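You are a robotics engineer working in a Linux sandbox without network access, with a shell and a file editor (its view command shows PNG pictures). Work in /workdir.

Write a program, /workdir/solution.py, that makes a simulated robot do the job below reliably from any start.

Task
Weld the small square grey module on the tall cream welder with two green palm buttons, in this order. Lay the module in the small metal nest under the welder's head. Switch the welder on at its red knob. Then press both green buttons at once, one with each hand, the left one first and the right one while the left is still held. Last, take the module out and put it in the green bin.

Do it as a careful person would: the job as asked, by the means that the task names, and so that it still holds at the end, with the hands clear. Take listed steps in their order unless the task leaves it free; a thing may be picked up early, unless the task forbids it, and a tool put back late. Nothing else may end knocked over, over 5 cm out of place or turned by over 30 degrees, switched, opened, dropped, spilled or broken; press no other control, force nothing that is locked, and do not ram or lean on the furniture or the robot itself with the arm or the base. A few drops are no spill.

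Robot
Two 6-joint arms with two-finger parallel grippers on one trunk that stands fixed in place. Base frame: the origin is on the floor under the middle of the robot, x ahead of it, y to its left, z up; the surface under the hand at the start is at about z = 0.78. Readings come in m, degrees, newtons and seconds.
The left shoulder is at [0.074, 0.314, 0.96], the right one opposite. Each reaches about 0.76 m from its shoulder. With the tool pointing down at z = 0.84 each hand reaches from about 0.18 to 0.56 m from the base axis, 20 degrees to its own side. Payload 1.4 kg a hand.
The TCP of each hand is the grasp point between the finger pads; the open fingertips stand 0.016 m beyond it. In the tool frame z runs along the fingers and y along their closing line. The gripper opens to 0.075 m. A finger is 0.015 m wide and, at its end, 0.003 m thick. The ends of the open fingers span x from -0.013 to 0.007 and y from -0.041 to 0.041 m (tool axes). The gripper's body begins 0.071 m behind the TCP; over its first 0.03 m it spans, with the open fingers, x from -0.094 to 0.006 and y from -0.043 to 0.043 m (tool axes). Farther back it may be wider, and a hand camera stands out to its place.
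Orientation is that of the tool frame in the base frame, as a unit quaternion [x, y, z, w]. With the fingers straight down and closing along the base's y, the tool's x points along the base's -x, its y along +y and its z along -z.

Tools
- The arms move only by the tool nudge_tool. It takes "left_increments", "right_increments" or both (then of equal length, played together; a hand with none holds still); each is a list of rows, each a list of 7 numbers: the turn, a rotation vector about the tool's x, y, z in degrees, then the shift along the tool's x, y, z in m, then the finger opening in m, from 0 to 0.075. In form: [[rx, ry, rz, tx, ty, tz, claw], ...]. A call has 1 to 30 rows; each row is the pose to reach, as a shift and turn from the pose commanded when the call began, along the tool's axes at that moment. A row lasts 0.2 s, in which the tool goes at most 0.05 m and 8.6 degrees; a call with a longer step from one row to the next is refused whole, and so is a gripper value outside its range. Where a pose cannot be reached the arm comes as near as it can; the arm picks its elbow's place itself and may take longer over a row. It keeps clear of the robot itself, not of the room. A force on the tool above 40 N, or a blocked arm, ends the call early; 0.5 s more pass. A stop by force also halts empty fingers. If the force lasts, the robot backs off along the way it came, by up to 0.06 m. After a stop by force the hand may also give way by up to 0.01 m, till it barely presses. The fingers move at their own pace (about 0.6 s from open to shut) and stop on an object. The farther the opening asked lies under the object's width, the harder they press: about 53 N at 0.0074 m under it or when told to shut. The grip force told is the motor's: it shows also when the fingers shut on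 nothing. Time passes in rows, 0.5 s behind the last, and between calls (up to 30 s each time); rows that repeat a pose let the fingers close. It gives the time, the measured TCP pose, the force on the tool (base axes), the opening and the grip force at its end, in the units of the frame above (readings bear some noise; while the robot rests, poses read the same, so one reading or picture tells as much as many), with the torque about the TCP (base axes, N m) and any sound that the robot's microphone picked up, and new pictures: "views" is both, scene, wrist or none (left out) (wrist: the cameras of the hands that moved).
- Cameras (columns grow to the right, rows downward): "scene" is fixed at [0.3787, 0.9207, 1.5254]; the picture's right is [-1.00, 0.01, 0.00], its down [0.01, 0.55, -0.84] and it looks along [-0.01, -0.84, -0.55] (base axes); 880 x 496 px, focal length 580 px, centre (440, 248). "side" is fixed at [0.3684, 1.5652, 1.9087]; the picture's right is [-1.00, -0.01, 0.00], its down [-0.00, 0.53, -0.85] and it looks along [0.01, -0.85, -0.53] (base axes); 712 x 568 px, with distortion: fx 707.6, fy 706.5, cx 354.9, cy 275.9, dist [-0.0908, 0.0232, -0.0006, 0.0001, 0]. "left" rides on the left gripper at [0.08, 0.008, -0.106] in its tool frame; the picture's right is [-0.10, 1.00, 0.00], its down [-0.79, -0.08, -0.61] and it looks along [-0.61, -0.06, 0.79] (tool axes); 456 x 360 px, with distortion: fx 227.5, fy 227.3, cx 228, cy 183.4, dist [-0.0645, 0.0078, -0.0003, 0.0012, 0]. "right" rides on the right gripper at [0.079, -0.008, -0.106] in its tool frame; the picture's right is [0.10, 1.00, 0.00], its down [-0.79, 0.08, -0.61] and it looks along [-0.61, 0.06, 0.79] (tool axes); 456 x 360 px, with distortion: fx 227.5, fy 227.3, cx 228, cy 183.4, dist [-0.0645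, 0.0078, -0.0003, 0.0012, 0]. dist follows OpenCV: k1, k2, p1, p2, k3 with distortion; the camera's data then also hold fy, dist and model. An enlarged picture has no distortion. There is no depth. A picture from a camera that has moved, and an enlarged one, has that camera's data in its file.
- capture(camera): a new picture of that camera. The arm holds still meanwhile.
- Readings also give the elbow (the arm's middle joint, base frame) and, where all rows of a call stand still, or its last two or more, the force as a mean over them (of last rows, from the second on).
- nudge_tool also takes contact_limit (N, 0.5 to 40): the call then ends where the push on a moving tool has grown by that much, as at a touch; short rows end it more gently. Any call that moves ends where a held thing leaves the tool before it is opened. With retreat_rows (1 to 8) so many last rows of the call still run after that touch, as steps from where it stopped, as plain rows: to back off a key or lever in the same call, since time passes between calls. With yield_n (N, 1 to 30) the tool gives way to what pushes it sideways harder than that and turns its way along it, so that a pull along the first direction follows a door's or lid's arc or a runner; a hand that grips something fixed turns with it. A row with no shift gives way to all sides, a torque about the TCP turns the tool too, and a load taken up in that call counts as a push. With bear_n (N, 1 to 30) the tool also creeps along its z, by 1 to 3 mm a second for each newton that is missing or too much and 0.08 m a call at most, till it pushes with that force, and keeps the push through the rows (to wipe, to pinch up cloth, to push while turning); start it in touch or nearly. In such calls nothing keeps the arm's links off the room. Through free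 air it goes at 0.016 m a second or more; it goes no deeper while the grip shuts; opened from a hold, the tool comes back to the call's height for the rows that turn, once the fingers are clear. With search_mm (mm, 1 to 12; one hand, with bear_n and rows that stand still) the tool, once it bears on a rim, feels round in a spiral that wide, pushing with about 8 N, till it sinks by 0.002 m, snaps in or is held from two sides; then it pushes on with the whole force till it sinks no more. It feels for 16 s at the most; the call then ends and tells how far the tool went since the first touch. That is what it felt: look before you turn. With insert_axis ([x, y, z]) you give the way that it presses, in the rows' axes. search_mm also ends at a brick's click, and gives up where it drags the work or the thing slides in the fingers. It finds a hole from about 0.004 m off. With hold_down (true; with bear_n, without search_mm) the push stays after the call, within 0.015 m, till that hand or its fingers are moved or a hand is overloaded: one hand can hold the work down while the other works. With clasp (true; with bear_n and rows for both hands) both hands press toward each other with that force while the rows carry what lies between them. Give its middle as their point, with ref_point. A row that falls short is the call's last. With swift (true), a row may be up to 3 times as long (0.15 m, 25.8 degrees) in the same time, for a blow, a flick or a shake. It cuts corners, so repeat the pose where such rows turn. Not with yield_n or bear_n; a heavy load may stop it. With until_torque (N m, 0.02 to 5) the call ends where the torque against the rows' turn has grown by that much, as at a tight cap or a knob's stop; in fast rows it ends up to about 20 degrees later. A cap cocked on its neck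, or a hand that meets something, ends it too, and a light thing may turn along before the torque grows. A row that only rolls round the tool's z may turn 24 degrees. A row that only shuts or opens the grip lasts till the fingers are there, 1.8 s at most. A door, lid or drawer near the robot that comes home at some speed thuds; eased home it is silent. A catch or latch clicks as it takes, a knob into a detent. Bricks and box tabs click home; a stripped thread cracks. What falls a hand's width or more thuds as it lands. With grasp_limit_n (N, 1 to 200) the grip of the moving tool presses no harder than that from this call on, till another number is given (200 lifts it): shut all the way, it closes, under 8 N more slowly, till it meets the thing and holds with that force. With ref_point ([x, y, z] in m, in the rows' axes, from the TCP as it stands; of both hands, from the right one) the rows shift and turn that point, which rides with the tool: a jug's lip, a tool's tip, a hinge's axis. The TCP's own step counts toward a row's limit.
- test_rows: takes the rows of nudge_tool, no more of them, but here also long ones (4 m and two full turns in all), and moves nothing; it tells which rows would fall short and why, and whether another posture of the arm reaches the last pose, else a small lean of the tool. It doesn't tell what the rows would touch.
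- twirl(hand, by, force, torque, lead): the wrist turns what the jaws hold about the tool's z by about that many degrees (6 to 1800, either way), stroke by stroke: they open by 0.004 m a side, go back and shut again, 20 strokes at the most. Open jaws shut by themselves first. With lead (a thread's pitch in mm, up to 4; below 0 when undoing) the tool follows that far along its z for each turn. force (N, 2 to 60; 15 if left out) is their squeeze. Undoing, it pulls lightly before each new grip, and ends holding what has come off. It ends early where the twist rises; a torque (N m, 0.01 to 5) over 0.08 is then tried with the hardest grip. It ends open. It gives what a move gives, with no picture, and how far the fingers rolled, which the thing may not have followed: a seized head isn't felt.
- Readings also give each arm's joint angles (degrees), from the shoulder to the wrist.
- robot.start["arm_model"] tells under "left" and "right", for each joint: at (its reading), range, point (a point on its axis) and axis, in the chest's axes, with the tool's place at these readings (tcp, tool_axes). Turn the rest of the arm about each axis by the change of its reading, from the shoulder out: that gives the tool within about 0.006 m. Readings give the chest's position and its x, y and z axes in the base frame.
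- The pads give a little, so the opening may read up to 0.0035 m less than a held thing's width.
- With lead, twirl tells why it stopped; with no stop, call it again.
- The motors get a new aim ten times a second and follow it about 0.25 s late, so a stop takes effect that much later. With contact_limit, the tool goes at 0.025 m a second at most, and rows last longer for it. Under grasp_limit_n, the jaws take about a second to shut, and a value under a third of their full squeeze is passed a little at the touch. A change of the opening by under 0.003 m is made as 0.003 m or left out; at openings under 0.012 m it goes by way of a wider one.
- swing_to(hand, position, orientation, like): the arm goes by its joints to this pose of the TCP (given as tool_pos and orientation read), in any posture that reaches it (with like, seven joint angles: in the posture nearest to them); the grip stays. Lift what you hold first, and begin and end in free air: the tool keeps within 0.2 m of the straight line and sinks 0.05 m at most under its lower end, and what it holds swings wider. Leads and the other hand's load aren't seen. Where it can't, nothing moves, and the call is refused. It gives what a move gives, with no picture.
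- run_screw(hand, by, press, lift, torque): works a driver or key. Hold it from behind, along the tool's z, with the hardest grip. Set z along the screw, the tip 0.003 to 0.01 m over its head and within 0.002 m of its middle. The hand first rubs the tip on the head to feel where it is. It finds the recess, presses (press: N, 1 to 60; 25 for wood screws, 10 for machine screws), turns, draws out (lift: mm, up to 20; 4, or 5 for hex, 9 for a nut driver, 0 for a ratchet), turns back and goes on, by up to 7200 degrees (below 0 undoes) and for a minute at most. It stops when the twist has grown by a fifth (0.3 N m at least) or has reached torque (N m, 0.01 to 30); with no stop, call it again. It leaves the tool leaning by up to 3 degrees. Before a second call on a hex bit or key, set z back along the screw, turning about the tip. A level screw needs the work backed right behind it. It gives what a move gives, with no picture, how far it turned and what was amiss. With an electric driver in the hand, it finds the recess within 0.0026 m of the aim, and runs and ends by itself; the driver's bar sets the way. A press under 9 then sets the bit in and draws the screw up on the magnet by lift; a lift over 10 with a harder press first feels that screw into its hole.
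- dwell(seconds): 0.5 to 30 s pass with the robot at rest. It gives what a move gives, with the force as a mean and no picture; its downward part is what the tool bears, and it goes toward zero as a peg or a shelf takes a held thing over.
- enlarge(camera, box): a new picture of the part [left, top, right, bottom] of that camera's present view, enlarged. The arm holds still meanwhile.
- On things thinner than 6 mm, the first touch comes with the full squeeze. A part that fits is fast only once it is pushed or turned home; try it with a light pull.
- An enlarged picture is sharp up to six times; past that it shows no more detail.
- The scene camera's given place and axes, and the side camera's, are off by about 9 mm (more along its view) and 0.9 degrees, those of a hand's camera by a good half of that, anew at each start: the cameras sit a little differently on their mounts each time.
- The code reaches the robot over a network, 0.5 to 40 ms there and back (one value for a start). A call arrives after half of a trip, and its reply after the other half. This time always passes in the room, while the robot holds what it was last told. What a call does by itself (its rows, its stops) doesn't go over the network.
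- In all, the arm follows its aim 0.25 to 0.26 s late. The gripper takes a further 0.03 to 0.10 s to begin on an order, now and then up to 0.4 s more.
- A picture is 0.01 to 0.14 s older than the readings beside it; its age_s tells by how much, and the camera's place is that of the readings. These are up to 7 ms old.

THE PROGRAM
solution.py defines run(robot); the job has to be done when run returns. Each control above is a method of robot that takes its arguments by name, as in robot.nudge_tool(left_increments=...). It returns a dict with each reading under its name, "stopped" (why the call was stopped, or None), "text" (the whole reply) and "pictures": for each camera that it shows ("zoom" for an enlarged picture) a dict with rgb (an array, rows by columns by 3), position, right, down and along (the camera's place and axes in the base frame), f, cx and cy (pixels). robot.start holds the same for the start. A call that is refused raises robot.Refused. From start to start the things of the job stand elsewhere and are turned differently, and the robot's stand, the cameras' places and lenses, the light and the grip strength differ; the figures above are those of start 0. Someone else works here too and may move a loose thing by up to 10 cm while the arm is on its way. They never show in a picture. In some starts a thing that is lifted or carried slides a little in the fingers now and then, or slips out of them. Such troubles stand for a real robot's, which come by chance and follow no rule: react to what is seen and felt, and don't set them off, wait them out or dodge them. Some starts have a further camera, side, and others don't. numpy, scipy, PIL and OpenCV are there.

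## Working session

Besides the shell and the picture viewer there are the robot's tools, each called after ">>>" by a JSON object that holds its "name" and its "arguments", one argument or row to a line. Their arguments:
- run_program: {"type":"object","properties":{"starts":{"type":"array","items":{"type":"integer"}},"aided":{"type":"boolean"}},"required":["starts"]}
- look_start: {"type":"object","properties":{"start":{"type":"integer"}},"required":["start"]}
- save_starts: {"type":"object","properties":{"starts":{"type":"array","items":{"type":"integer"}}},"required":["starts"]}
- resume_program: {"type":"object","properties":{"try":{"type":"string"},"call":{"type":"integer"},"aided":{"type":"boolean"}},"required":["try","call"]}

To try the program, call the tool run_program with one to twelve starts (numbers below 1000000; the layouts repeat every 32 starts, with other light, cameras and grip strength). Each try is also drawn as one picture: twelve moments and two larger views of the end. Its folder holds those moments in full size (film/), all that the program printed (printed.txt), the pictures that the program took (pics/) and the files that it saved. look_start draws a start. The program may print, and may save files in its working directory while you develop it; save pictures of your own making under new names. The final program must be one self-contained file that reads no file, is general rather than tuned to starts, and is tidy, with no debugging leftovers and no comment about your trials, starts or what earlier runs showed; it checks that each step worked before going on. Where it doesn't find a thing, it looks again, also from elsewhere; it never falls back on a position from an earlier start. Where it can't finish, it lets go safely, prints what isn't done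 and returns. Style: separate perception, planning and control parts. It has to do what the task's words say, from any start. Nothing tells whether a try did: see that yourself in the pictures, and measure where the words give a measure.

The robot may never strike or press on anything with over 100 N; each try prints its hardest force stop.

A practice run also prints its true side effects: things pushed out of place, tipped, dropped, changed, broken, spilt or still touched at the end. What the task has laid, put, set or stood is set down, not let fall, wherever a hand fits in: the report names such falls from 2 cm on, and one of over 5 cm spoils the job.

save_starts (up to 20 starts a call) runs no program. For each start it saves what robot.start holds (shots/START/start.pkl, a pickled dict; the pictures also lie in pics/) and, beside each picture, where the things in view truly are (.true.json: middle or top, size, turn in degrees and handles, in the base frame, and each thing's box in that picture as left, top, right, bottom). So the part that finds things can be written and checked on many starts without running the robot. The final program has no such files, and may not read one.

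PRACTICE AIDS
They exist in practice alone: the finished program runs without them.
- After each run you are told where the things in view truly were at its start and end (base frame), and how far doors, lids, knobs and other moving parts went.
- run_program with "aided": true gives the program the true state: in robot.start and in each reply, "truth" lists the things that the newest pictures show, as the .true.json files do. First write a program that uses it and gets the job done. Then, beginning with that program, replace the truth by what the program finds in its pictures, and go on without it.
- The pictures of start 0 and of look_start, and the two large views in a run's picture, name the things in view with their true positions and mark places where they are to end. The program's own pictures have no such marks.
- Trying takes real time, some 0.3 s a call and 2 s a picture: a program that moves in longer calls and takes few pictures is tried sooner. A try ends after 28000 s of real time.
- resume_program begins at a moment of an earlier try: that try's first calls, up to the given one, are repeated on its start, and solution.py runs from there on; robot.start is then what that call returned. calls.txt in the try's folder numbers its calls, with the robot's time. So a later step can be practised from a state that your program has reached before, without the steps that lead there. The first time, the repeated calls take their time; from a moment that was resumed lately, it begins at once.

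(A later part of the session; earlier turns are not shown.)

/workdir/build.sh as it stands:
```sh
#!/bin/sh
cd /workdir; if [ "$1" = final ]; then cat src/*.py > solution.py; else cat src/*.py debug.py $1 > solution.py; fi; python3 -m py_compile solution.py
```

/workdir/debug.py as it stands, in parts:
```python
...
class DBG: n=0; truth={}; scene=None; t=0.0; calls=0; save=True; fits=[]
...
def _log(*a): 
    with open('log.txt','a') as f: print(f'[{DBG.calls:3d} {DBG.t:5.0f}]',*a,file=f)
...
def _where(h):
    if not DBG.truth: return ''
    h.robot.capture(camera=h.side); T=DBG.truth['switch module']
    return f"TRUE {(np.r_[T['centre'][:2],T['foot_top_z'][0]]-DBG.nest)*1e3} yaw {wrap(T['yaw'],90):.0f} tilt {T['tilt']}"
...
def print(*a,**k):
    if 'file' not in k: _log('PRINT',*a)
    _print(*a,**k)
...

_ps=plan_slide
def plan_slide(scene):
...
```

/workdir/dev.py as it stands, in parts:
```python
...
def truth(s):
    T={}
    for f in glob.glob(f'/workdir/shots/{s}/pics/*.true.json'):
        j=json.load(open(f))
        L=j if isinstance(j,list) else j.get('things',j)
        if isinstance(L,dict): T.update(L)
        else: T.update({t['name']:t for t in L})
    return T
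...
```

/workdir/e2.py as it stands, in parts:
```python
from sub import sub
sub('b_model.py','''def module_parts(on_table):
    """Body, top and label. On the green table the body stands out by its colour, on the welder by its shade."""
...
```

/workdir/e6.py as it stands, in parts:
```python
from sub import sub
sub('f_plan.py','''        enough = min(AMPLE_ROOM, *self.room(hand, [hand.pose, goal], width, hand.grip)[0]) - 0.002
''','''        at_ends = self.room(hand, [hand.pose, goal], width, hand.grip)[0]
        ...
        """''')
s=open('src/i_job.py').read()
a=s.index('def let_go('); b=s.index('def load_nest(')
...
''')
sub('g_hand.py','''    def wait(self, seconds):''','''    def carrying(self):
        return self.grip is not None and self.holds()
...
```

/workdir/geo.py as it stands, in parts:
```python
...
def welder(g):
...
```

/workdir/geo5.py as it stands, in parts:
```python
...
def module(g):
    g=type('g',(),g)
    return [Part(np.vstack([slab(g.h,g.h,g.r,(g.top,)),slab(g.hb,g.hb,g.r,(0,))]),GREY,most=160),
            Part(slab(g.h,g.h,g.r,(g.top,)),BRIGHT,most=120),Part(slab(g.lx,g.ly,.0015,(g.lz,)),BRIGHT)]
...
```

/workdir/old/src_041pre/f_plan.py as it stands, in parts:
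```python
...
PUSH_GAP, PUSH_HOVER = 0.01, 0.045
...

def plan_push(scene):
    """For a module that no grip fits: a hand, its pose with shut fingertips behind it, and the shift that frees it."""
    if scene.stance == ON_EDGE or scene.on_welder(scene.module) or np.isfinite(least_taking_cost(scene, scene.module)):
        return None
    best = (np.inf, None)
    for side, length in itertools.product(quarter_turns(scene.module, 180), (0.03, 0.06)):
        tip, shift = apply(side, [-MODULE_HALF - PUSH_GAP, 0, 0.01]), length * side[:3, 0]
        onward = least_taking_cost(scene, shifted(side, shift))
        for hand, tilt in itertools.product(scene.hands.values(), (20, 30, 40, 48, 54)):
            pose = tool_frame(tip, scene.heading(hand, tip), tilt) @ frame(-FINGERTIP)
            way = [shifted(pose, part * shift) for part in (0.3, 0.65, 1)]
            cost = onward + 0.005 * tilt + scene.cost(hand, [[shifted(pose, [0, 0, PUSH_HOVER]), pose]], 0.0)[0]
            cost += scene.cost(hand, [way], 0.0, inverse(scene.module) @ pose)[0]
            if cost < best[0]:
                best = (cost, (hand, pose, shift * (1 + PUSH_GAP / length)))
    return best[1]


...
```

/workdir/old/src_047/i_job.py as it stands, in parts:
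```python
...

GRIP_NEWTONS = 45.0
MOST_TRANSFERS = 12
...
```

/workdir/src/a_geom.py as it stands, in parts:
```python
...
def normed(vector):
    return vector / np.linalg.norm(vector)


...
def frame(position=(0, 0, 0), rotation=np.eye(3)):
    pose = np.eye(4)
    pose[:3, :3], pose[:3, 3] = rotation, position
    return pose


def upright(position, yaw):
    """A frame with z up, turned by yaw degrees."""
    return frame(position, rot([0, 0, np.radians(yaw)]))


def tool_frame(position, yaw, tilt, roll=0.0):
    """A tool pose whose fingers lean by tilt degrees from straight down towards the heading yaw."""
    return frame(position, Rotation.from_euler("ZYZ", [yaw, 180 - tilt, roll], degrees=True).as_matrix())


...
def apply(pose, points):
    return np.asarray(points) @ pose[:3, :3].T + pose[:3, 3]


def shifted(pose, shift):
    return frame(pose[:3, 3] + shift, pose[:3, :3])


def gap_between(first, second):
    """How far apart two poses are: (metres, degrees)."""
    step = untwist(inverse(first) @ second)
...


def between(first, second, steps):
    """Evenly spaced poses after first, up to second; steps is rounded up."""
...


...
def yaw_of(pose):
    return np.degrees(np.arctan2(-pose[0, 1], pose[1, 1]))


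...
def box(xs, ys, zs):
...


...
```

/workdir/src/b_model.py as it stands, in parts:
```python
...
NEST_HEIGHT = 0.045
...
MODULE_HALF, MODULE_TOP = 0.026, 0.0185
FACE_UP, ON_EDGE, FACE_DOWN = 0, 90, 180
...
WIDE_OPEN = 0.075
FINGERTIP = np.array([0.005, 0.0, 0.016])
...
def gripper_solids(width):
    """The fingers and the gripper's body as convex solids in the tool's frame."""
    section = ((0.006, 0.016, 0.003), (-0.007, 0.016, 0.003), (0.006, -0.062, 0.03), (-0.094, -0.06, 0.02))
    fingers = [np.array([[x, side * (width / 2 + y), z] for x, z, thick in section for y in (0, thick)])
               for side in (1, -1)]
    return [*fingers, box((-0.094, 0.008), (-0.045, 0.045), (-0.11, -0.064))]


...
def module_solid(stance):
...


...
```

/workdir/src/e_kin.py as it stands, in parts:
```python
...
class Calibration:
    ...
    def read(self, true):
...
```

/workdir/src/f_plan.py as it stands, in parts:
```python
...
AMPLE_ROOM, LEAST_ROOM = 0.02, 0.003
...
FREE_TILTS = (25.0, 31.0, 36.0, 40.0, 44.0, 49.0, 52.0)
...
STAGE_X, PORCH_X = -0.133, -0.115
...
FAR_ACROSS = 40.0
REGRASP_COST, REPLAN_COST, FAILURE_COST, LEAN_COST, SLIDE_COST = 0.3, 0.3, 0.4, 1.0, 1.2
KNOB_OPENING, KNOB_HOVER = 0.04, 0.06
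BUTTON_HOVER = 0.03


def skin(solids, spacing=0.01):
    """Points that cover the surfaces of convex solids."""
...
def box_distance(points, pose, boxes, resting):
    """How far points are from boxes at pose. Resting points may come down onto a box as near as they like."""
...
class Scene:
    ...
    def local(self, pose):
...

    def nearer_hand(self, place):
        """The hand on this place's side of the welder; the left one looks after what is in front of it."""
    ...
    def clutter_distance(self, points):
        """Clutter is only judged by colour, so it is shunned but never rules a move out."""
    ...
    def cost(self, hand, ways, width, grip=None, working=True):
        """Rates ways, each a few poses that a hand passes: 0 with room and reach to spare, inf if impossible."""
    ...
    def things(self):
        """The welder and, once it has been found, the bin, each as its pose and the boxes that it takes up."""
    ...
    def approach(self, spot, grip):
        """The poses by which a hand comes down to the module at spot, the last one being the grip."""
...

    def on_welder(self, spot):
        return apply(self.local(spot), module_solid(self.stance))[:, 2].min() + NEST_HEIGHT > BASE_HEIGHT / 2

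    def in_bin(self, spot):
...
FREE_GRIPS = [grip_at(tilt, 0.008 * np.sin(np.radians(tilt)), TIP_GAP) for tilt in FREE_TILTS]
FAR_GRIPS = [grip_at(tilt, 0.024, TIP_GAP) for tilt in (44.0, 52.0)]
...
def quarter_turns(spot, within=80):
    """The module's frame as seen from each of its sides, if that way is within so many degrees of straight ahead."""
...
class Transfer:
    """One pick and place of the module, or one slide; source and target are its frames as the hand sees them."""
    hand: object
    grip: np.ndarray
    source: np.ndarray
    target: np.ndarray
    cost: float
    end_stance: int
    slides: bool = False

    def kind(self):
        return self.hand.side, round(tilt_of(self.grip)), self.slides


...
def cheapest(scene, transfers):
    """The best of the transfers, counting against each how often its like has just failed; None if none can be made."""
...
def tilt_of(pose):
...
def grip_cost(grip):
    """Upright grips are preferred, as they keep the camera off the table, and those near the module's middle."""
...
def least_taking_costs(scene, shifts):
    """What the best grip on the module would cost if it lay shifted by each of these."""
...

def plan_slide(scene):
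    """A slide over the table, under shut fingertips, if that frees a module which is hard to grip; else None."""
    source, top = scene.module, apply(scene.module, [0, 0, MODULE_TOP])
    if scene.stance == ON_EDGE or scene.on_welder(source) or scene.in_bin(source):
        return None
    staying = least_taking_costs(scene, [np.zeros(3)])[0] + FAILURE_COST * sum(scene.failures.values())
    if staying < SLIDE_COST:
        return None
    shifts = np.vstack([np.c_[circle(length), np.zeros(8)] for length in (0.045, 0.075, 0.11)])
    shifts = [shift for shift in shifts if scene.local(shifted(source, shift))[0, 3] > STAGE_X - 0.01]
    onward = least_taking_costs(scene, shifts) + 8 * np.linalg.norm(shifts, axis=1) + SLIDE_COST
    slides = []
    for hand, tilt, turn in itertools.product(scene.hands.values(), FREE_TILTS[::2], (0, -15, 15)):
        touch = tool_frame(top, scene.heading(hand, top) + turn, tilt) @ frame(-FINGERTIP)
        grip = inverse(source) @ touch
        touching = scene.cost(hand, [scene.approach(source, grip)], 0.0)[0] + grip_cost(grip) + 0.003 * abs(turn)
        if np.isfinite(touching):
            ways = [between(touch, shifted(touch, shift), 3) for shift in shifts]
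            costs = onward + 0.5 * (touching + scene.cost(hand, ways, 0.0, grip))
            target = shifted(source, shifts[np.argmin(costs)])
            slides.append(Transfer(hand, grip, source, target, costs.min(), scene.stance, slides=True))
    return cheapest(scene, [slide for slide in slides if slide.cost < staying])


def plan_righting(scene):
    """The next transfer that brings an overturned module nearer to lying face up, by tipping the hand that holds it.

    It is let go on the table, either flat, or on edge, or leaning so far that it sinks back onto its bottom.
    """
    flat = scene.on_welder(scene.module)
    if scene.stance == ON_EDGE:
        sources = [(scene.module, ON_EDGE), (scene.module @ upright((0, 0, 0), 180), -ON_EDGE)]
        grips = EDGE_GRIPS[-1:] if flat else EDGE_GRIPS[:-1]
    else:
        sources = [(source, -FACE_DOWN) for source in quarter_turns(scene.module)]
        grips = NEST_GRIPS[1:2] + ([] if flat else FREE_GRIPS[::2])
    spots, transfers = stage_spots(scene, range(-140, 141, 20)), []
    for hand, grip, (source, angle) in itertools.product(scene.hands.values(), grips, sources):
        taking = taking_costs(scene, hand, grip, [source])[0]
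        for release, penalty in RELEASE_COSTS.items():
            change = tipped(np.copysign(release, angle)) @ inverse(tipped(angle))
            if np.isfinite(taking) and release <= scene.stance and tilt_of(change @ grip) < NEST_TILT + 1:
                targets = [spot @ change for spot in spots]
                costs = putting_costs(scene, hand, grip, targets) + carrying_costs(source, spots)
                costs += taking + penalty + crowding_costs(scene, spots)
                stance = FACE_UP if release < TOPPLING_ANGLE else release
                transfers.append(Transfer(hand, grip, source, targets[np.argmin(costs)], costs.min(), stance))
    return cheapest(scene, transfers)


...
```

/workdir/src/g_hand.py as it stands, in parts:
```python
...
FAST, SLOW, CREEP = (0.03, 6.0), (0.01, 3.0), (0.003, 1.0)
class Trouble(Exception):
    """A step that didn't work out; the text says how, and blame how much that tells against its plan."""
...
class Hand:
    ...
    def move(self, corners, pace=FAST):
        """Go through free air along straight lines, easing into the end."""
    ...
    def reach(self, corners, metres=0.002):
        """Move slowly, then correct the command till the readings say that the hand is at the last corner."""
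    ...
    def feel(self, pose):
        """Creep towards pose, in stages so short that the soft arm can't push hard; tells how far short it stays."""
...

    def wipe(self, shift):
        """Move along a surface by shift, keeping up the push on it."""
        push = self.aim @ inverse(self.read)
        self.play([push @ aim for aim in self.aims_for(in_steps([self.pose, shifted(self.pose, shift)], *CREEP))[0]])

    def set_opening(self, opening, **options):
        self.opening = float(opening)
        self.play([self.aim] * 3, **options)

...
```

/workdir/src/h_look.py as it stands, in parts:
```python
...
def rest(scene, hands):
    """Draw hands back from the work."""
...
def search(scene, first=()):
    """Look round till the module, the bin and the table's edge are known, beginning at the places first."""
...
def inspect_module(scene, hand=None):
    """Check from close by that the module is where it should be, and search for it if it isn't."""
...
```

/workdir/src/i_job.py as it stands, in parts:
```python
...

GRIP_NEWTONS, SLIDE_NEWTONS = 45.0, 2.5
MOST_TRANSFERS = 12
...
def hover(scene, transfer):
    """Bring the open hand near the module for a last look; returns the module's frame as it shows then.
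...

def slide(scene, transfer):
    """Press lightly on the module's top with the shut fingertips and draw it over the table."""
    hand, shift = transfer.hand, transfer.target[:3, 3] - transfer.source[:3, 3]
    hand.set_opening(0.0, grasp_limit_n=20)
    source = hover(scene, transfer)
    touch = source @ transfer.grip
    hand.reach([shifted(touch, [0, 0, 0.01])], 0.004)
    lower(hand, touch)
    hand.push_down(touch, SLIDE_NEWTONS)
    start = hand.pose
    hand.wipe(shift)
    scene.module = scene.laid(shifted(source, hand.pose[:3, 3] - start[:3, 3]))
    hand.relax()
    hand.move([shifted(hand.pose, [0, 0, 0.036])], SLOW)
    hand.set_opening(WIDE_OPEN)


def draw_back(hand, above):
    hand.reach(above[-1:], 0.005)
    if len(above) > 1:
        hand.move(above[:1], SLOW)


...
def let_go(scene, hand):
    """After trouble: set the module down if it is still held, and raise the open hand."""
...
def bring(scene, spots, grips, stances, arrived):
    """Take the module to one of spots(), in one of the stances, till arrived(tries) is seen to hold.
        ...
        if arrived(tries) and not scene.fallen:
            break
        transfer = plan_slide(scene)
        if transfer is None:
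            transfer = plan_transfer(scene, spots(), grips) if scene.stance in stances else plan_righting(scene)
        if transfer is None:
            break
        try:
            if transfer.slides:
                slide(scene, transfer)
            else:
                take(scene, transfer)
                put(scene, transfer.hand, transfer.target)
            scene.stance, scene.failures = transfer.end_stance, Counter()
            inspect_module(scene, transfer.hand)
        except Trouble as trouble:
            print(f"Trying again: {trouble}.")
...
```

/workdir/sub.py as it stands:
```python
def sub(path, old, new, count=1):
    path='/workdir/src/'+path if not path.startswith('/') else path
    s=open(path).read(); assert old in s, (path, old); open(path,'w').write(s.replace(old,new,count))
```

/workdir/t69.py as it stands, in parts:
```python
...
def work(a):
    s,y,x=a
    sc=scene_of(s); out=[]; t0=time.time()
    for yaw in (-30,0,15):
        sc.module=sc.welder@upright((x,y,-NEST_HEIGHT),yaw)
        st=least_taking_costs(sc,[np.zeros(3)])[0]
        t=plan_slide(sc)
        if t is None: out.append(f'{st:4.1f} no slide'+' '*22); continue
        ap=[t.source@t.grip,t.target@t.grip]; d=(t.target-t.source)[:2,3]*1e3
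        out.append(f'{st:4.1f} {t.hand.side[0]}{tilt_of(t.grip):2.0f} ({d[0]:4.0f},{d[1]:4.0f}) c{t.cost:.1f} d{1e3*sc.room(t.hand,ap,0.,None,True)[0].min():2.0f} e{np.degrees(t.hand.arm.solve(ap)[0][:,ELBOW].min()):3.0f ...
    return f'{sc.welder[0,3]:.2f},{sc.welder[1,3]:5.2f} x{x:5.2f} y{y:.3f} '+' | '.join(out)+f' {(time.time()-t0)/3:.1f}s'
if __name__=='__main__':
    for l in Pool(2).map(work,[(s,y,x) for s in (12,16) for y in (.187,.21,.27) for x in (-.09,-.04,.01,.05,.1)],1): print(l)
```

```bash
cd /workdir && python3 t60.py > tmp/plans_convex.txt; cd src && python3 - <<'EOF'
import sys,re; sys.path.insert(0,'..')
from sub import sub
s=open('f_plan.py').read()
a=s.index('def plan_slide('); b=s.index('def plan_righting(')
s=s[:a]+'''def side_touches(along, side):
    """Poses in the module's frame with the shut fingertips beside its left (1) or right (-1) side."""
    return [tool_frame([along, side * (MODULE_HALF + PUSH_GAP + abs(turn) / 6000), PUSH_HEIGHT], turn, tilt)
            @ frame(-FINGERTIP) for turn in (0, -12, 12, -24, 24) for tilt in FREE_TILTS[::2]]


def plan_push(scene):
    """A push over the table with shut fingertips, if that frees a module which is hard to grip; else None."""
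    if scene.stance == ON_EDGE or scene.on_welder(scene.module) or scene.in_bin(scene.module):
        return None
    hand, pushes = scene.nearer_hand(scene.module[:3, 3]), []
    staying = least_taking_costs(scene, [np.zeros(3)])[0] + FAILURE_COST * sum(scene.failures.values())
    sources = quarter_turns(scene.module) if staying > PUSH_COST else []
    for source, along, side, length in itertools.product(sources, (0, -0.014, 0.014), (1, -1), (0.03, 0.055)):
        target = source @ frame(-length * normed(np.array([along, side * MODULE_HALF, 0])))
        onward = PUSH_COST + 5 * length + least_taking_costs(scene, [target[:3, 3] - source[:3, 3]])[0]
        if onward < staying and scene.local(target)[0, 3] > STAGE_X - 0.01:
            grips = side_touches(along, side)
            ways = [[*scene.approach(source, grip), target @ grip] for grip in grips]
            costs = onward + 0.5 * scene.cost(hand, ways, 0.0) + [grip_cost(grip) for grip in grips]
            pushes.append(Transfer(hand, grips[np.argmin(costs)], source, target, costs.min(), scene.stance, True))
    return cheapest(scene, [push for push in pushes if push.cost < staying])


'''+s[b:]
s=s.replace('SLIDE_COST','PUSH_COST').replace('slides: bool','pushes: bool').replace('self.slides','self.pushes').replace('or one slide','or one push')
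s=s.replace('BUTTON_HOVER = 0.03\n','BUTTON_HOVER = 0.03\nPUSH_GAP, PUSH_HEIGHT = 0.007, 0.009\n')
open('f_plan.py','w').write(s)
s=open('i_job.py').read()
a=s.index('def slide('); b=s.index('def draw_back(')
s=s[:a]+'''def push(scene, transfer):
    """Put the shut fingertips down beside the module and shove it over the table."""
    hand, shift = transfer.hand, transfer.target[:3, 3] - transfer.source[:3, 3]
    hand.set_opening(0.0, grasp_limit_n=20)
    source = hover(scene, transfer)
    above, down = scene.approach(source, transfer.grip)
    hand.reach([above])
    if hand.feel(down) > 0.007:
        raise Trouble("the fingers met something on their way down")
    short = hand.feel(shifted(down, shift + PUSH_GAP * normed(shift)))
    scene.module = shifted(source, shift - short * normed(shift))
    hand.move([shifted(hand.pose, [0, 0, 0.036] - PUSH_GAP * normed(shift))], SLOW)
    hand.set_opening(WIDE_OPEN)


'''+s[b:]
s=s.replace('GRIP_NEWTONS, SLIDE_NEWTONS = 45.0, 2.5','GRIP_NEWTONS = 45.0').replace('plan_slide','plan_push').replace('transfer.slides','transfer.pushes').replace('slide(scene, transfer)','push(scene, transfer)')
open('i_job.py','w').write(s)
s=open('g_hand.py').read()
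a=s.index('    def wipe('); b=s.index('    def set_opening(')
open('g_hand.py','w').write(s[:a]+s[b:])
sub('b_model.py','''    section = ((0.006, 0.016, 0.003), (-0.007, 0.016, 0.003), (0.006, -0.062, 0.03), (-0.094, -0.06, 0.02))
    fingers = [np.array([[x, side * (width / 2 + y), z] for x, z, thick in section for y in (0, thick)])
               for side in (1, -1)]
''','''    corners = ((0.006, 0.016, 0.003), (-0.007, 0.016, 0.003), (0.006, -0.0106, 0.008), (-0.037, -0.0106, 0.008),
               (0.006, -0.062, 0.03), (-0.094, -0.06, 0.02))
    fingers = [np.array([[x, side * (width / 2 + y), z] for x, z, thick in section for y in (0, thick)])
               for side in (1, -1) for section in (corners[:4], corners[2:])]
''')
s=open('../debug.py').read(); s=s[:s.index('_ps=plan_slide')]+'''_ps=plan_push
def plan_push(scene):
    t=_ps(scene)
    if t is not None: _log(f'PLAN push {t.hand.side} tilt {tilt_of(t.grip):.0f} heading {yaw_of(t.source@t.grip@frame(rotation=np.diag([-1.,1,-1]))):.0f} tip {apply(t.grip,FINGERTIP)*1e3} from {scene.local(t.source)[:2,3]*1e3} {yaw_of(t.source):.0f} by {(t.target-t.source)[:2,3]*1e3} cost {t.cost:.1f}')
    return t
'''
open('../debug.py','w').write(s)
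EOF
cd .. && python3 t60.py > tmp/plans_kink.txt; diff tmp/plans_convex.txt tmp/plans_kink.txt; sed -i 's/plan_slide/plan_push/; s/no slide/no push /; s/for yaw in (-30,0,15)/for yaw in (-15,0,10,22)/; s/for y in (.187,.21,.27) for x in (-.09,-.04,.01,.05,.1)/for y in (.187,.2) for x in (-.07,-.04,-.01,.02,.05,.08)/' t69.py; time python3 t69.py
```

```text
< truncated: earlier output is in /tmp/bash_jobs.1000/43bf528bbe7d/stdout >
57 d27/9 | l67 e57/109 d10/24 | r40 e52/70 d37/21
< 11 l67 e135/96 d20/9 | l67 e96/86 d10/27 | r25 e82/57 d37/16
< 12 l40 e58/85 d22/24 | l67 e116/57 d27/9 | l67 e57/80 d10/24 | r36 e79/50 d37/13
< 13 l67 e121/88 d27/9 | l67 e88/95 d10/24 | r25 e77/66 d35/16
< 14 l25 e65/97 d45/24 | l67 e144/96 d27/9 | l67 e96/97 d10/24 | r25L e75/42 d35/10
< 15 l67 e135/77 d27/9 | l67 e77/112 d10/24 | r25 e58/74 d28/21
< 16 l25 e68/84 d36/24 | l67 e132/62 d27/9 | r67 e88/129 d10/24 | r40 e101/57 d37/20
< 17 r67 e112/77 d27/9 | r67 e77/145 d10/27 | r36 e113/50 d42/16
< 18 l44 e57/103 d29/24 | l67 e127/70 d27/9 | l67 e70/94 d10/24 | r40 e74/46 d37/13
< 19 l67 e142/77 d27/9 | l67 e77/92 d10/24 | r25 e79/56 d35/19
< 20 l31 e59/89 d42/24 | l67 e131/80 d27/9 | l67 e80/105 d10/24 | r40 e60/42 d37/13
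< 21 l67 e99/77 d21/9 | l67 e77/63 d10/24 | r25 e91/54 d35/19
< 22 l31 e63/101 d44/24 | l67 e139/88 d27/9 | l67 e88/105 d10/24 | r25 e67/54 d35/21
< 23 l67 e150/110 d27/9 | l67 e110/101 d10/27 | r25 e59/54 d45/29
< 24 l25 e60/92 d40/24 | l67 e139/88 d27/9 | l67 e88/105 d10/24 | r25 e67/47 d35/16
< 25 l67 e133/77 d27/9 | l67 e77/92 d10/24 | r25 e79/54 d35/19
< 26 l25 e72/107 d22/24 | l67 e150/102 d27/9 | l67 e102/77 d10/27 | r25 e105/62 d37/19
< 27 l67 e122/57 d28/9 | r67 e57/132 d10/27 | r31 e90/52 d44/21
< 28 l67 e99/88 d27/9 | l67 e88/69 d10/27 | r31 e100/55 d44/22
< 29 l44 e82/104 d16/24 | l67 e123/70 d27/9 | l67 e70/94 d10/24 | r36 e68/51 d37/20
< 30 l31 e57/85 d44/24 | l67 e127/70 d27/9 | l67 e70/103 d10/24 | r44 e70/45 d38/16
< 31 l25 e75/111 d32/24 | l67 e155/110 d27/9 | l67 e110/116 d10/24 | r25 e81/96 d35/16
---
> 0 l25 e61/111 d45/24 | l67 e155/110 d25/9 | l67 e110/133 d10/24 | r25 e55/86 d31/21
> 1 l67 e122/70 d25/9 | l67 e70/79 d10/18 | r25 e46/50 d24/17
> 2 l25 e56/73 d36/24 | l67 e126/57 d25/9 | l67 e57/101 d10/24 | r40 e66/50 d37/21
> 3 l67 e141/88 d17/9 | l67 e88/114 d10/24 | r25 e54/53 d28/23
> 4 l44 e66/96 d17/24 | l67 e116/57 d25/9 | l67 e57/88 d10/18 | r31 e53/72 d26/22
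> 5 l67 e131/77 d25/9 | r67 e77/127 d10/24 | r25 e79/74 d33/21
> 6 l67 e134/80 d25/9 | l67 e80/105 d10/24 | r36 e51/56 d36/16
> 7 l67 e119/80 d16/9 | l67 e80/97 d10/24 | r31 e54/51 d35/22
> 8 l25 e58/97 d37/24 | l67 e144/96 d25/9 | l67 e96/97 d10/24 | r25L e74/46 d33/10
> 9 l44 e54/103 d29/24 | l67 e127/70 d25/9 | l67 e70/94 d10/24 | r49 e87/53 d34/15
> 10 l44 e58/97 d29/24 | l67 e122/57 d25/9 | l67 e57/109 d10/24 | r40 e52/70 d37/21
> 11 l67 e135/96 d20/9 | l67 e96/86 d10/25 | r25 e82/57 d38/17
> 12 l40 e58/85 d23/24 | l67 e116/57 d25/9 | l67 e57/80 d10/24 | r36 e79/50 d36/14
> 13 l67 e121/88 d25/9 | l67 e88/95 d10/24 | r25 e77/66 d34/17
> 14 l25 e65/97 d45/24 | l67 e144/96 d25/9 | l67 e96/97 d10/24 | r25L e75/42 d33/10
> 15 l67 e135/77 d25/9 | l67 e77/112 d10/24 | r25 e58/74 d28/21
> 16 l25 e68/84 d37/24 | l67 e132/62 d25/9 | r67 e88/129 d10/24 | r40 e101/57 d37/20
> 17 r67 e112/77 d25/9 | r67 e77/145 d10/25 | r36 e113/50 d40/16
> 18 l44 e57/103 d29/24 | l67 e127/70 d25/9 | l67 e70/94 d10/24 | r36 e68/42 d36/14
> 19 l67 e142/77 d25/9 | l67 e77/92 d10/24 | r25 e79/56 d33/19
> 20 l31 e59/89 d42/24 | l67 e131/80 d25/9 | l67 e80/105 d10/24 | r40 e60/42 d37/13
> 21 l67 e99/77 d21/9 | l67 e77/63 d10/24 | r25 e91/54 d33/19
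> 22 l31 e63/101 d42/24 | l67 e139/88 d25/9 | l67 e88/105 d10/24 | r25 e67/54 d33/21
> 23 l67 e150/110 d25/9 | l67 e110/101 d10/25 | r25 e59/54 d45/28
> 24 l25 e60/92 d37/24 | l67 e139/88 d25/9 | l67 e88/105 d10/24 | r25 e67/47 d33/17
> 25 l67 e133/77 d25/9 | l67 e77/92 d10/24 | r25 e79/54 d33/19
> 26 l25 e72/107 d22/24 | l67 e150/102 d25/9 | l67 e102/77 d10/25 | r25 e105/62 d38/19
> 27 l67 e122/57 d25/9 | r67 e57/132 d10/25 | r31 e90/52 d42/22
> 28 l67 e99/88 d25/9 | l67 e88/69 d10/25 | r31 e100/55 d42/22
> 29 l31 e49/80 d9/24 | l67 e123/70 d25/9 | l67 e70/94 d10/24 | r36 e68/51 d36/20
> 30 l31 e57/85 d42/24 | l67 e127/70 d25/9 | l67 e70/103 d10/24 | r44 e70/45 d36/16
> 31 l25 e84/111 d25/24 | l67 e155/110 d25/9 | l67 e110/116 d10/24 | r25 e81/96 d34/17
Still running in the background as job /tmp/bash_jobs.1000/43bf528bbe7d (pid 14836).
```

```bash
cd /workdir; ps aux --sort=-%cpu | head -5 | cut -c1-150; tail -30 /tmp/bash_jobs.1000/43bf528bbe7d/stdout | grep -v '^>' ; cat /tmp/bash_jobs.1000/43bf528bbe7d/stderr; ls -la --time-style=full-iso tmp/plans*
```

```text
USER       PID %CPU %MEM    VSZ   RSS TTY      STAT START   TIME COMMAND
root     10657  0.3  0.0      0     0 ?        I    17:23   0:48 [kdamond.0]
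-rw-r--r-- 1 agent agent 2317 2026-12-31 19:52:48.789948643 +0000 tmp/plans_after.txt
-rw-r--r-- 1 agent agent 2309 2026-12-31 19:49:08.745938123 +0000 tmp/plans_before.txt
-rw-r--r-- 1 agent agent 2317 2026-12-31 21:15:47.898186675 +0000 tmp/plans_convex.txt
-rw-r--r-- 1 agent agent 2315 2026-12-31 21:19:32.394197408 +0000 tmp/plans_kink.txt
```

```bash
cd /workdir && tail -25 /tmp/bash_jobs.1000/43bf528bbe7d/stdout | grep -v '^>' | sed 's/  */ /g'
```

```text
0.69, 0.00 x-0.07 y0.187 3.3 l36 ( -38, -40) c1.7 d25 e 67 | inf l25 ( 14, 26) c2.6 d 6 e 45 | inf l36 ( -19, 24) c2.9 d 4 e 61 | 0.2 no push 4.0s
0.69, 0.00 x-0.04 y0.187 3.9 l36 ( 8, 29) c2.8 d 5 e 60 | inf no push | inf l52 ( -34, 43) c3.3 d 3 e 78 | 1.0 no push 4.1s
0.69, 0.00 x-0.01 y0.187 3.9 l44 ( 8, 29) c2.9 d 5 e 63 | inf no push | inf no push | inf l52 ( -55, 6) c2.8 d12 e 34 6.6s
0.69, 0.00 x 0.02 y0.187 3.9 l44 ( 8, 29) c3.2 d 5 e 43 | inf no push | inf no push | inf l52 ( -42, 35) c3.7 d 6 e 40 7.0s
0.69, 0.00 x 0.05 y0.187 4.2 no push | inf no push | inf no push | inf no push 7.4s
0.69, 0.00 x 0.08 y0.187 inf no push | inf no push | inf no push | inf no push 7.7s
0.69, 0.00 x-0.07 y0.200 0.6 no push | 0.7 no push | 1.0 no push | 0.2 no push 0.5s
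0.69, 0.00 x-0.04 y0.200 0.6 no push | 1.4 no push | 3.2 l44 ( -19, 24) c1.7 d16 e 66 | 1.0 no push 1.7s
0.69, 0.00 x-0.01 y0.200 0.7 no push | 2.5 l44 ( 0, 30) c2.0 d13 e 60 | inf l44 ( -5, 30) c2.2 d11 e 57 | 3.4 l44 ( 19, 23) c2.1 d20 e 54 4.4s
0.69, 0.00 x 0.02 y0.200 0.8 no push | 2.4 l52 ( -14, 26) c2.2 d12 e 50 | 2.9 l52 ( -34, 43) c2.8 d 9 e 41 | 3.4 l52 ( -42, 35) c2.7 d 9 e 43 4.5s
0.69, 0.00 x 0.05 y0.200 1.8 no push | inf l52 ( 0, 55) c3.3 d12 e 36 | inf l52 ( -10, 54) c3.2 d12 e 33 | inf l52 ( 6, 55) c7.2 d 8 e 36 7.4s
0.69, 0.00 x 0.08 y0.200 inf no push | inf no push | inf no push | inf no push 7.7s
0.64,-0.05 x-0.07 y0.187 3.3 l25 ( -38, -40) c1.7 d25 e 62 | inf l25 ( 14, 26) c2.5 d 6 e 66 | inf l36 ( -19, 24) c2.9 d 4 e 75 | 0.1 no push 4.0s
0.64,-0.05 x-0.04 y0.187 3.9 l25 ( 21, 22) c2.3 d 8 e 52 | inf no push | inf l36 ( -19, 24) c3.0 d 4 e 62 | 0.3 no push 4.3s
0.64,-0.05 x-0.01 y0.187 3.9 l36 ( 21, 22) c2.8 d 8 e 64 | inf no push | inf l36 ( -34, 43) c3.3 d 4 e 43 | 0.4 no push 4.5s
0.64,-0.05 x 0.02 y0.187 3.9 l44 ( 8, 29) c2.9 d 5 e 66 | inf no push | inf no push | 2.2 no push 7.1s
0.64,-0.05 x 0.05 y0.187 3.9 l44 ( 8, 29) c3.1 d 5 e 50 | inf no push | inf l52 ( -34, 43) c3.3 d 3 e 52 | inf no push 7.3s
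0.64,-0.05 x 0.08 y0.187 4.2 l52 ( 8, 29) c3.6 d 5 e 51 | inf no push | inf no push | inf no push 7.5s
0.64,-0.05 x-0.07 y0.200 0.5 no push | 0.5 no push | 0.7 no push | 0.1 no push 0.5s
0.64,-0.05 x-0.04 y0.200 0.6 no push | 1.3 no push | 1.9 l36 ( -19, 24) c1.7 d16 e 66 | 0.2 no push 1.6s
0.64,-0.05 x-0.01 y0.200 0.6 no push | 1.8 l36 ( 0, 30) c1.7 d15 e 61 | 2.9 l36 ( -19, 24) c1.8 d16 e 49 | 0.4 no push 1.8s
0.64,-0.05 x 0.02 y0.200 0.7 no push | 1.5 no push | 1.9 no push | 2.1 l44 ( -23, 19) c1.9 d17 e 46 4.2s
0.64,-0.05 x 0.05 y0.200 0.8 no push | 2.1 l44 ( 0, 30) c2.0 d15 e 46 | 2.5 l52 ( -19, 24) c2.1 d12 e 54 | inf l52 ( -42, 35) c2.5 d10 e 47 4.5s
0.64,-0.05 x 0.08 y0.200 1.1 no push | 3.2 l52 ( 0, 30) c2.6 d12 e 47 | inf l52 ( -10, 54) c2.6 d12 e 42 | inf no push 4.7s
```

```bash
cd /workdir/src && cp ../old/src_047/b_model.py b_model.py && python3 - <<'EOF'
import sys,re; sys.path.insert(0,'..')
s=open('f_plan.py').read()
a=s.index('def side_touches('); b=s.index('def plan_righting(')
s=s[:a]+'''def best_push(scene, source, contact, target, onward):
    """The cheapest push on the module's side at contact, a point of its frame, given what follows from the target.

    The fingers' flanks may brush a wall, so the room is judged where their tips pass the module's top.
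    """
    hand = scene.nearer_hand(source[:3, 3])
    choices = list(itertools.product(PUSH_GAPS, (0, -12, 12, -24, 24), FREE_TILTS[::2]))
    grips = [tool_frame(contact + [0, np.sign(contact[1]) * gap, PUSH_HEIGHT], turn, tilt) @ frame(-FINGERTIP)
             for gap, turn, tilt in choices]
    ways = [[scene.approach(source, grip)[0], shifted(source @ grip, [0, 0, 0.013]), target @ grip] for grip in grips]
    costs = onward + 0.5 * scene.cost(hand, ways, 0.0) + np.abs(choices) @ [-60, 0.005, 0.004] + 0.6
    return Transfer(hand, grips[np.argmin(costs)], source, target, costs.min(), scene.stance, pushes=True)


def plan_push(scene):
    """A push over the table with shut fingertips, if that frees a module which is hard to grip; else None."""
    if scene.stance == ON_EDGE or scene.on_welder(scene.module) or scene.in_bin(scene.module):
        return None
    staying = least_taking_costs(scene, [np.zeros(3)])[0] + FAILURE_COST * sum(scene.failures.values())
    if staying < PUSH_COST:
        return None
    contacts = box((0, -0.014, 0.014), (-MODULE_HALF, MODULE_HALF), (0,))
    moves = [(source, contact, source @ frame(-length * normed(contact)))
             for source, contact, length in itertools.product(quarter_turns(scene.module), contacts, (0.03, 0.055))]
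    moves = [move for move in moves if all(scene.has_room_for(spot) for spot in between(move[0], move[2], 3))]
    if not moves:
        return None
    shifts = [target[:3, 3] - source[:3, 3] for source, _, target in moves]
    onward = PUSH_COST + 5 * np.linalg.norm(shifts, axis=1) + least_taking_costs(scene, shifts)
    pushes = [best_push(scene, *move, cost) for move, cost in zip(moves, onward) if cost < staying]
    return cheapest(scene, [push for push in pushes if push.cost < staying])


'''+s[b:]
s=s.replace('PUSH_GAP, PUSH_HEIGHT = 0.007, 0.009','PUSH_GAPS, PUSH_HEIGHT = (0.0065, 0.011), 0.009')
s=s.replace('''    def on_welder(self, spot):''','''    def has_room_for(self, spot):
        """Whether the module can lie at spot on the table, clear of all else and of the table's edge."""
        points = apply(spot, skin([module_solid(self.stance)]) + [0, 0, 0.004])
        gaps = [box_distance(points, place, boxes, False) for place, boxes in self.things()]
        return np.min([*gaps, self.clutter_distance(points)]) > LEAST_ROOM and self.local(spot)[0, 3] > STAGE_X - 0.01

    def on_welder(self, spot):''')
open('f_plan.py','w').write(s)
s=open('i_job.py').read()
s=s.replace('''    short = hand.feel(shifted(down, shift + PUSH_GAP * normed(shift)))
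    scene.module = shifted(source, shift - short * normed(shift))
    hand.move([shifted(hand.pose, [0, 0, 0.036] - PUSH_GAP * normed(shift))], SLOW)
''','''    gap = min(PUSH_GAPS) * normed(shift)
    scene.module = shifted(source, shift - hand.feel(shifted(down, shift + gap)) * normed(shift))
    hand.move([shifted(hand.pose, [0, 0, 0.036] - gap)], SLOW)
''')
open('i_job.py','w').write(s)
EOF
cd .. && sed -i 's/for yaw in (-15,0,10,22)/for yaw in (-7,0,10,22)/; s/for y in (.187,.2) for x in (-.07,-.04,-.01,.02,.05,.08)/for y in (.187,) for x in (-.07,-.04,-.01,.02,.04,.06)/' t69.py; time OMP_NUM_THREADS=1 python3 t69.py | sed 's/  */ /g'
```

```text
0.69, 0.00 x-0.07 y0.187 inf l36 ( 17, 24) c2.3 d 6 e 74 | inf l36 ( -14, 26) c2.7 d 1 e 63 | inf l36 ( -19, 24) c2.4 d 4 e 61 | 0.2 no push 0.9s
0.69, 0.00 x-0.04 y0.187 inf l36 ( 7, 55) c2.8 d 2 e 58 | inf l36 ( 0, 55) c2.9 d 1 e 54 | inf l44 ( -34, 43) c2.6 d 5 e 65 | 1.0 no push 0.8s
0.69, 0.00 x-0.01 y0.187 inf l44 ( 32, 45) c2.9 d 1 e 56 | inf l44 ( 0, 55) c3.0 d 1 e 59 | inf l44 ( -10, 54) c3.0 d 2 e 56 | inf no push 0.8s
0.69, 0.00 x 0.02 y0.187 inf l52 ( 17, 24) c3.1 d 6 e 62 | inf l52 ( -26, 48) c3.1 d 0 e 49 | inf l52 ( -10, 54) c3.1 d 0 e 55 | inf l52 ( -21, 51) c3.0 d 0 e 51 1.1s
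0.69, 0.00 x 0.04 y0.187 inf l52 ( 4, 30) c3.4 d 0 e 50 | inf l52 ( 0, 30) c3.4 d 2 e 47 | inf l52 ( -10, 54) c3.4 d 3 e 43 | inf l52 ( -21, 51) c3.6 d 0 e 34 1.2s
0.69, 0.00 x 0.06 y0.187 inf l52 ( 17, 24) c6.4 d 2 e 33 | inf l52 ( 14, 26) c6.5 d 2 e 33 | inf l52 ( 9, 28) c7.4 d 1 e 31 | inf no push 1.1s
0.64,-0.05 x-0.07 y0.187 inf l36 ( 17, 24) c2.3 d 6 e 87 | inf l25 ( 14, 26) c2.7 d 3 e 66 | inf l36 ( -19, 24) c2.4 d 4 e 76 | 0.1 no push 1.0s
0.64,-0.05 x-0.04 y0.187 inf l36 ( 7, 55) c2.8 d 2 e 74 | inf l36 ( 0, 55) c2.8 d 1 e 70 | inf l36 ( -34, 43) c2.5 d 3 e 63 | 0.4 no push 0.7s
0.64,-0.05 x-0.01 y0.187 inf l36 ( 32, 45) c2.7 d 4 e 59 | inf l36 ( 0, 55) c2.9 d 0 e 56 | inf l36 ( -10, 54) c2.9 d 1 e 53 | 0.4 no push 0.8s
0.64,-0.05 x 0.02 y0.187 inf l44 ( 17, 24) c2.7 d 1 e 66 | inf l52 ( -26, 48) c2.9 d 0 e 67 | inf l52 ( -10, 54) c2.9 d 0 e 65 | 2.2 no push 1.1s
0.64,-0.05 x 0.04 y0.187 inf l44 ( 17, 24) c2.8 d 1 e 55 | inf l52 ( 0, 30) c2.9 d 0 e 64 | inf l52 ( -34, 43) c2.7 d 5 e 59 | inf l52 ( -21, 51) c2.8 d 0 e 59 1.3s
0.64,-0.05 x 0.06 y0.187 inf l52 ( 4, 30) c3.0 d 0 e 59 | inf l52 ( -26, 48) c3.1 d 2 e 49 | inf l52 ( -34, 43) c2.8 d 5 e 46 | inf no push 1.2s
real	0m18.871s
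user	0m35.799s
sys	0m0.359s
```

```bash
cd /workdir/src && python3 - <<'EOF'
import sys,re; sys.path.insert(0,'..')
from sub import sub
sub('f_plan.py','''    choices = list(itertools.product(PUSH_GAPS, (0, -12, 12, -24, 24), FREE_TILTS[::2]))
    grips = [tool_frame(contact + [0, np.sign(contact[1]) * gap, PUSH_HEIGHT], turn, tilt) @ frame(-FINGERTIP)
             for gap, turn, tilt in choices]
''','''    choices = list(itertools.product((0.0045, 0), range(-36, 37, 12), FREE_TILTS[::2]))
    gaps = [np.sign(contact[1]) * (max(PUSH_GAP, 0.0003 * abs(turn)) + spare) for spare, turn, _ in choices]
    grips = [tool_frame(contact + [0, gap, PUSH_HEIGHT], turn, tilt) @ frame(-FINGERTIP)
             for gap, (_, turn, tilt) in zip(gaps, choices)]
''')
sub('f_plan.py','np.abs(choices) @ [-60, 0.005, 0.004] + 0.6','np.abs(np.subtract(choices, choices[0]) * [1, 0, 0] + np.multiply(choices, [0, 1, 1])) @ [60, 0.005, 0.004]')
sub('f_plan.py','np.abs(np.subtract(choices, choices[0]) * [1, 0, 0] + np.multiply(choices, [0, 1, 1])) @ [60, 0.005, 0.004]','np.abs(np.subtract(choices, (0.0045, 0, 0))) @ [60, 0.005, 0.004]')
sub('f_plan.py','PUSH_GAPS, PUSH_HEIGHT = (0.0065, 0.011), 0.009','PUSH_GAP, PUSH_HEIGHT = 0.0065, 0.009')
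sub('i_job.py','min(PUSH_GAPS)','PUSH_GAP')
EOF
cd .. && OMP_NUM_THREADS=1 python3 t69.py | sed 's/  */ /g' | cut -d'|' -f4 | tr '\n' '|'; cat > x10.py <<'EOF'

_CASES={12:(0.03,0),16:(0.02,12),20:(-0.03,0),18:(0.0,22),22:(0.04,-7),30:(-0.04,8)}
def _tight(scene):
    search(scene); inspect_module(scene)
    x,yaw=_CASES[int(os.getcwd().split('start')[-1])%32] if 'start' in os.getcwd() else list(_CASES.values())[int(abs(DBG.truth['switch module']['yaw']))%6]
    _log('PLAN case',x,yaw,os.getcwd())
    hand=scene.hands['left']
    spot=scene.welder@upright((x-0.045*np.tan(np.radians(yaw)),0.235,-NEST_HEIGHT),yaw)
    bring(scene,lambda:[spot],FREE_GRIPS+FAR_GRIPS,(FACE_UP,),lambda _:gap_between(scene.module,spot)[0]<0.015)
    for _ in range(3):
        source=min(quarter_turns(scene.module),key=lambda t:abs(yaw_of(t))); length=(scene.local(source)[1,3]-0.1875)/np.cos(np.radians(yaw_of(source)))
        if length<0.003: break
        grip=tool_frame([0,MODULE_HALF+PUSH_GAP,PUSH_HEIGHT],-12-yaw_of(source)/2,50)@frame(-FINGERTIP)
        _log('PLAN forced push',length*1e3)
        try: push(scene,Transfer(hand,grip,source,source@frame((0,-length+0.0,0)),0,0,True))
        except Trouble as t: print('forced push:',t); let_go(scene,hand)
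        inspect_module(scene,hand)
    rest(scene,[hand]); _log('PLAN tight now',_where(hand))
STEPS=(('tight',_tight),STEPS[0])
EOF
./build.sh x10.py
```

```text
 0.2 no push 1.2s| 1.0 no push 0.8s| inf no push 0.9s| inf l52 ( -21, 51) c3.1 d 0 e 43 1.2s| inf l52 ( -21, 51) c3.7 d 0 e 33 1.4s| inf no push 1.3s| 0.1 no push 1.1s| 0.4 no push 0.8s| 0.4 no push 0.8s| 2.2 no push 1.2s| inf l52 ( -42, 35) c2.8 d 6 e 55 1.3s| inf l52 ( -42, 35) c3.2 d 6 e 40 1.3s|
```

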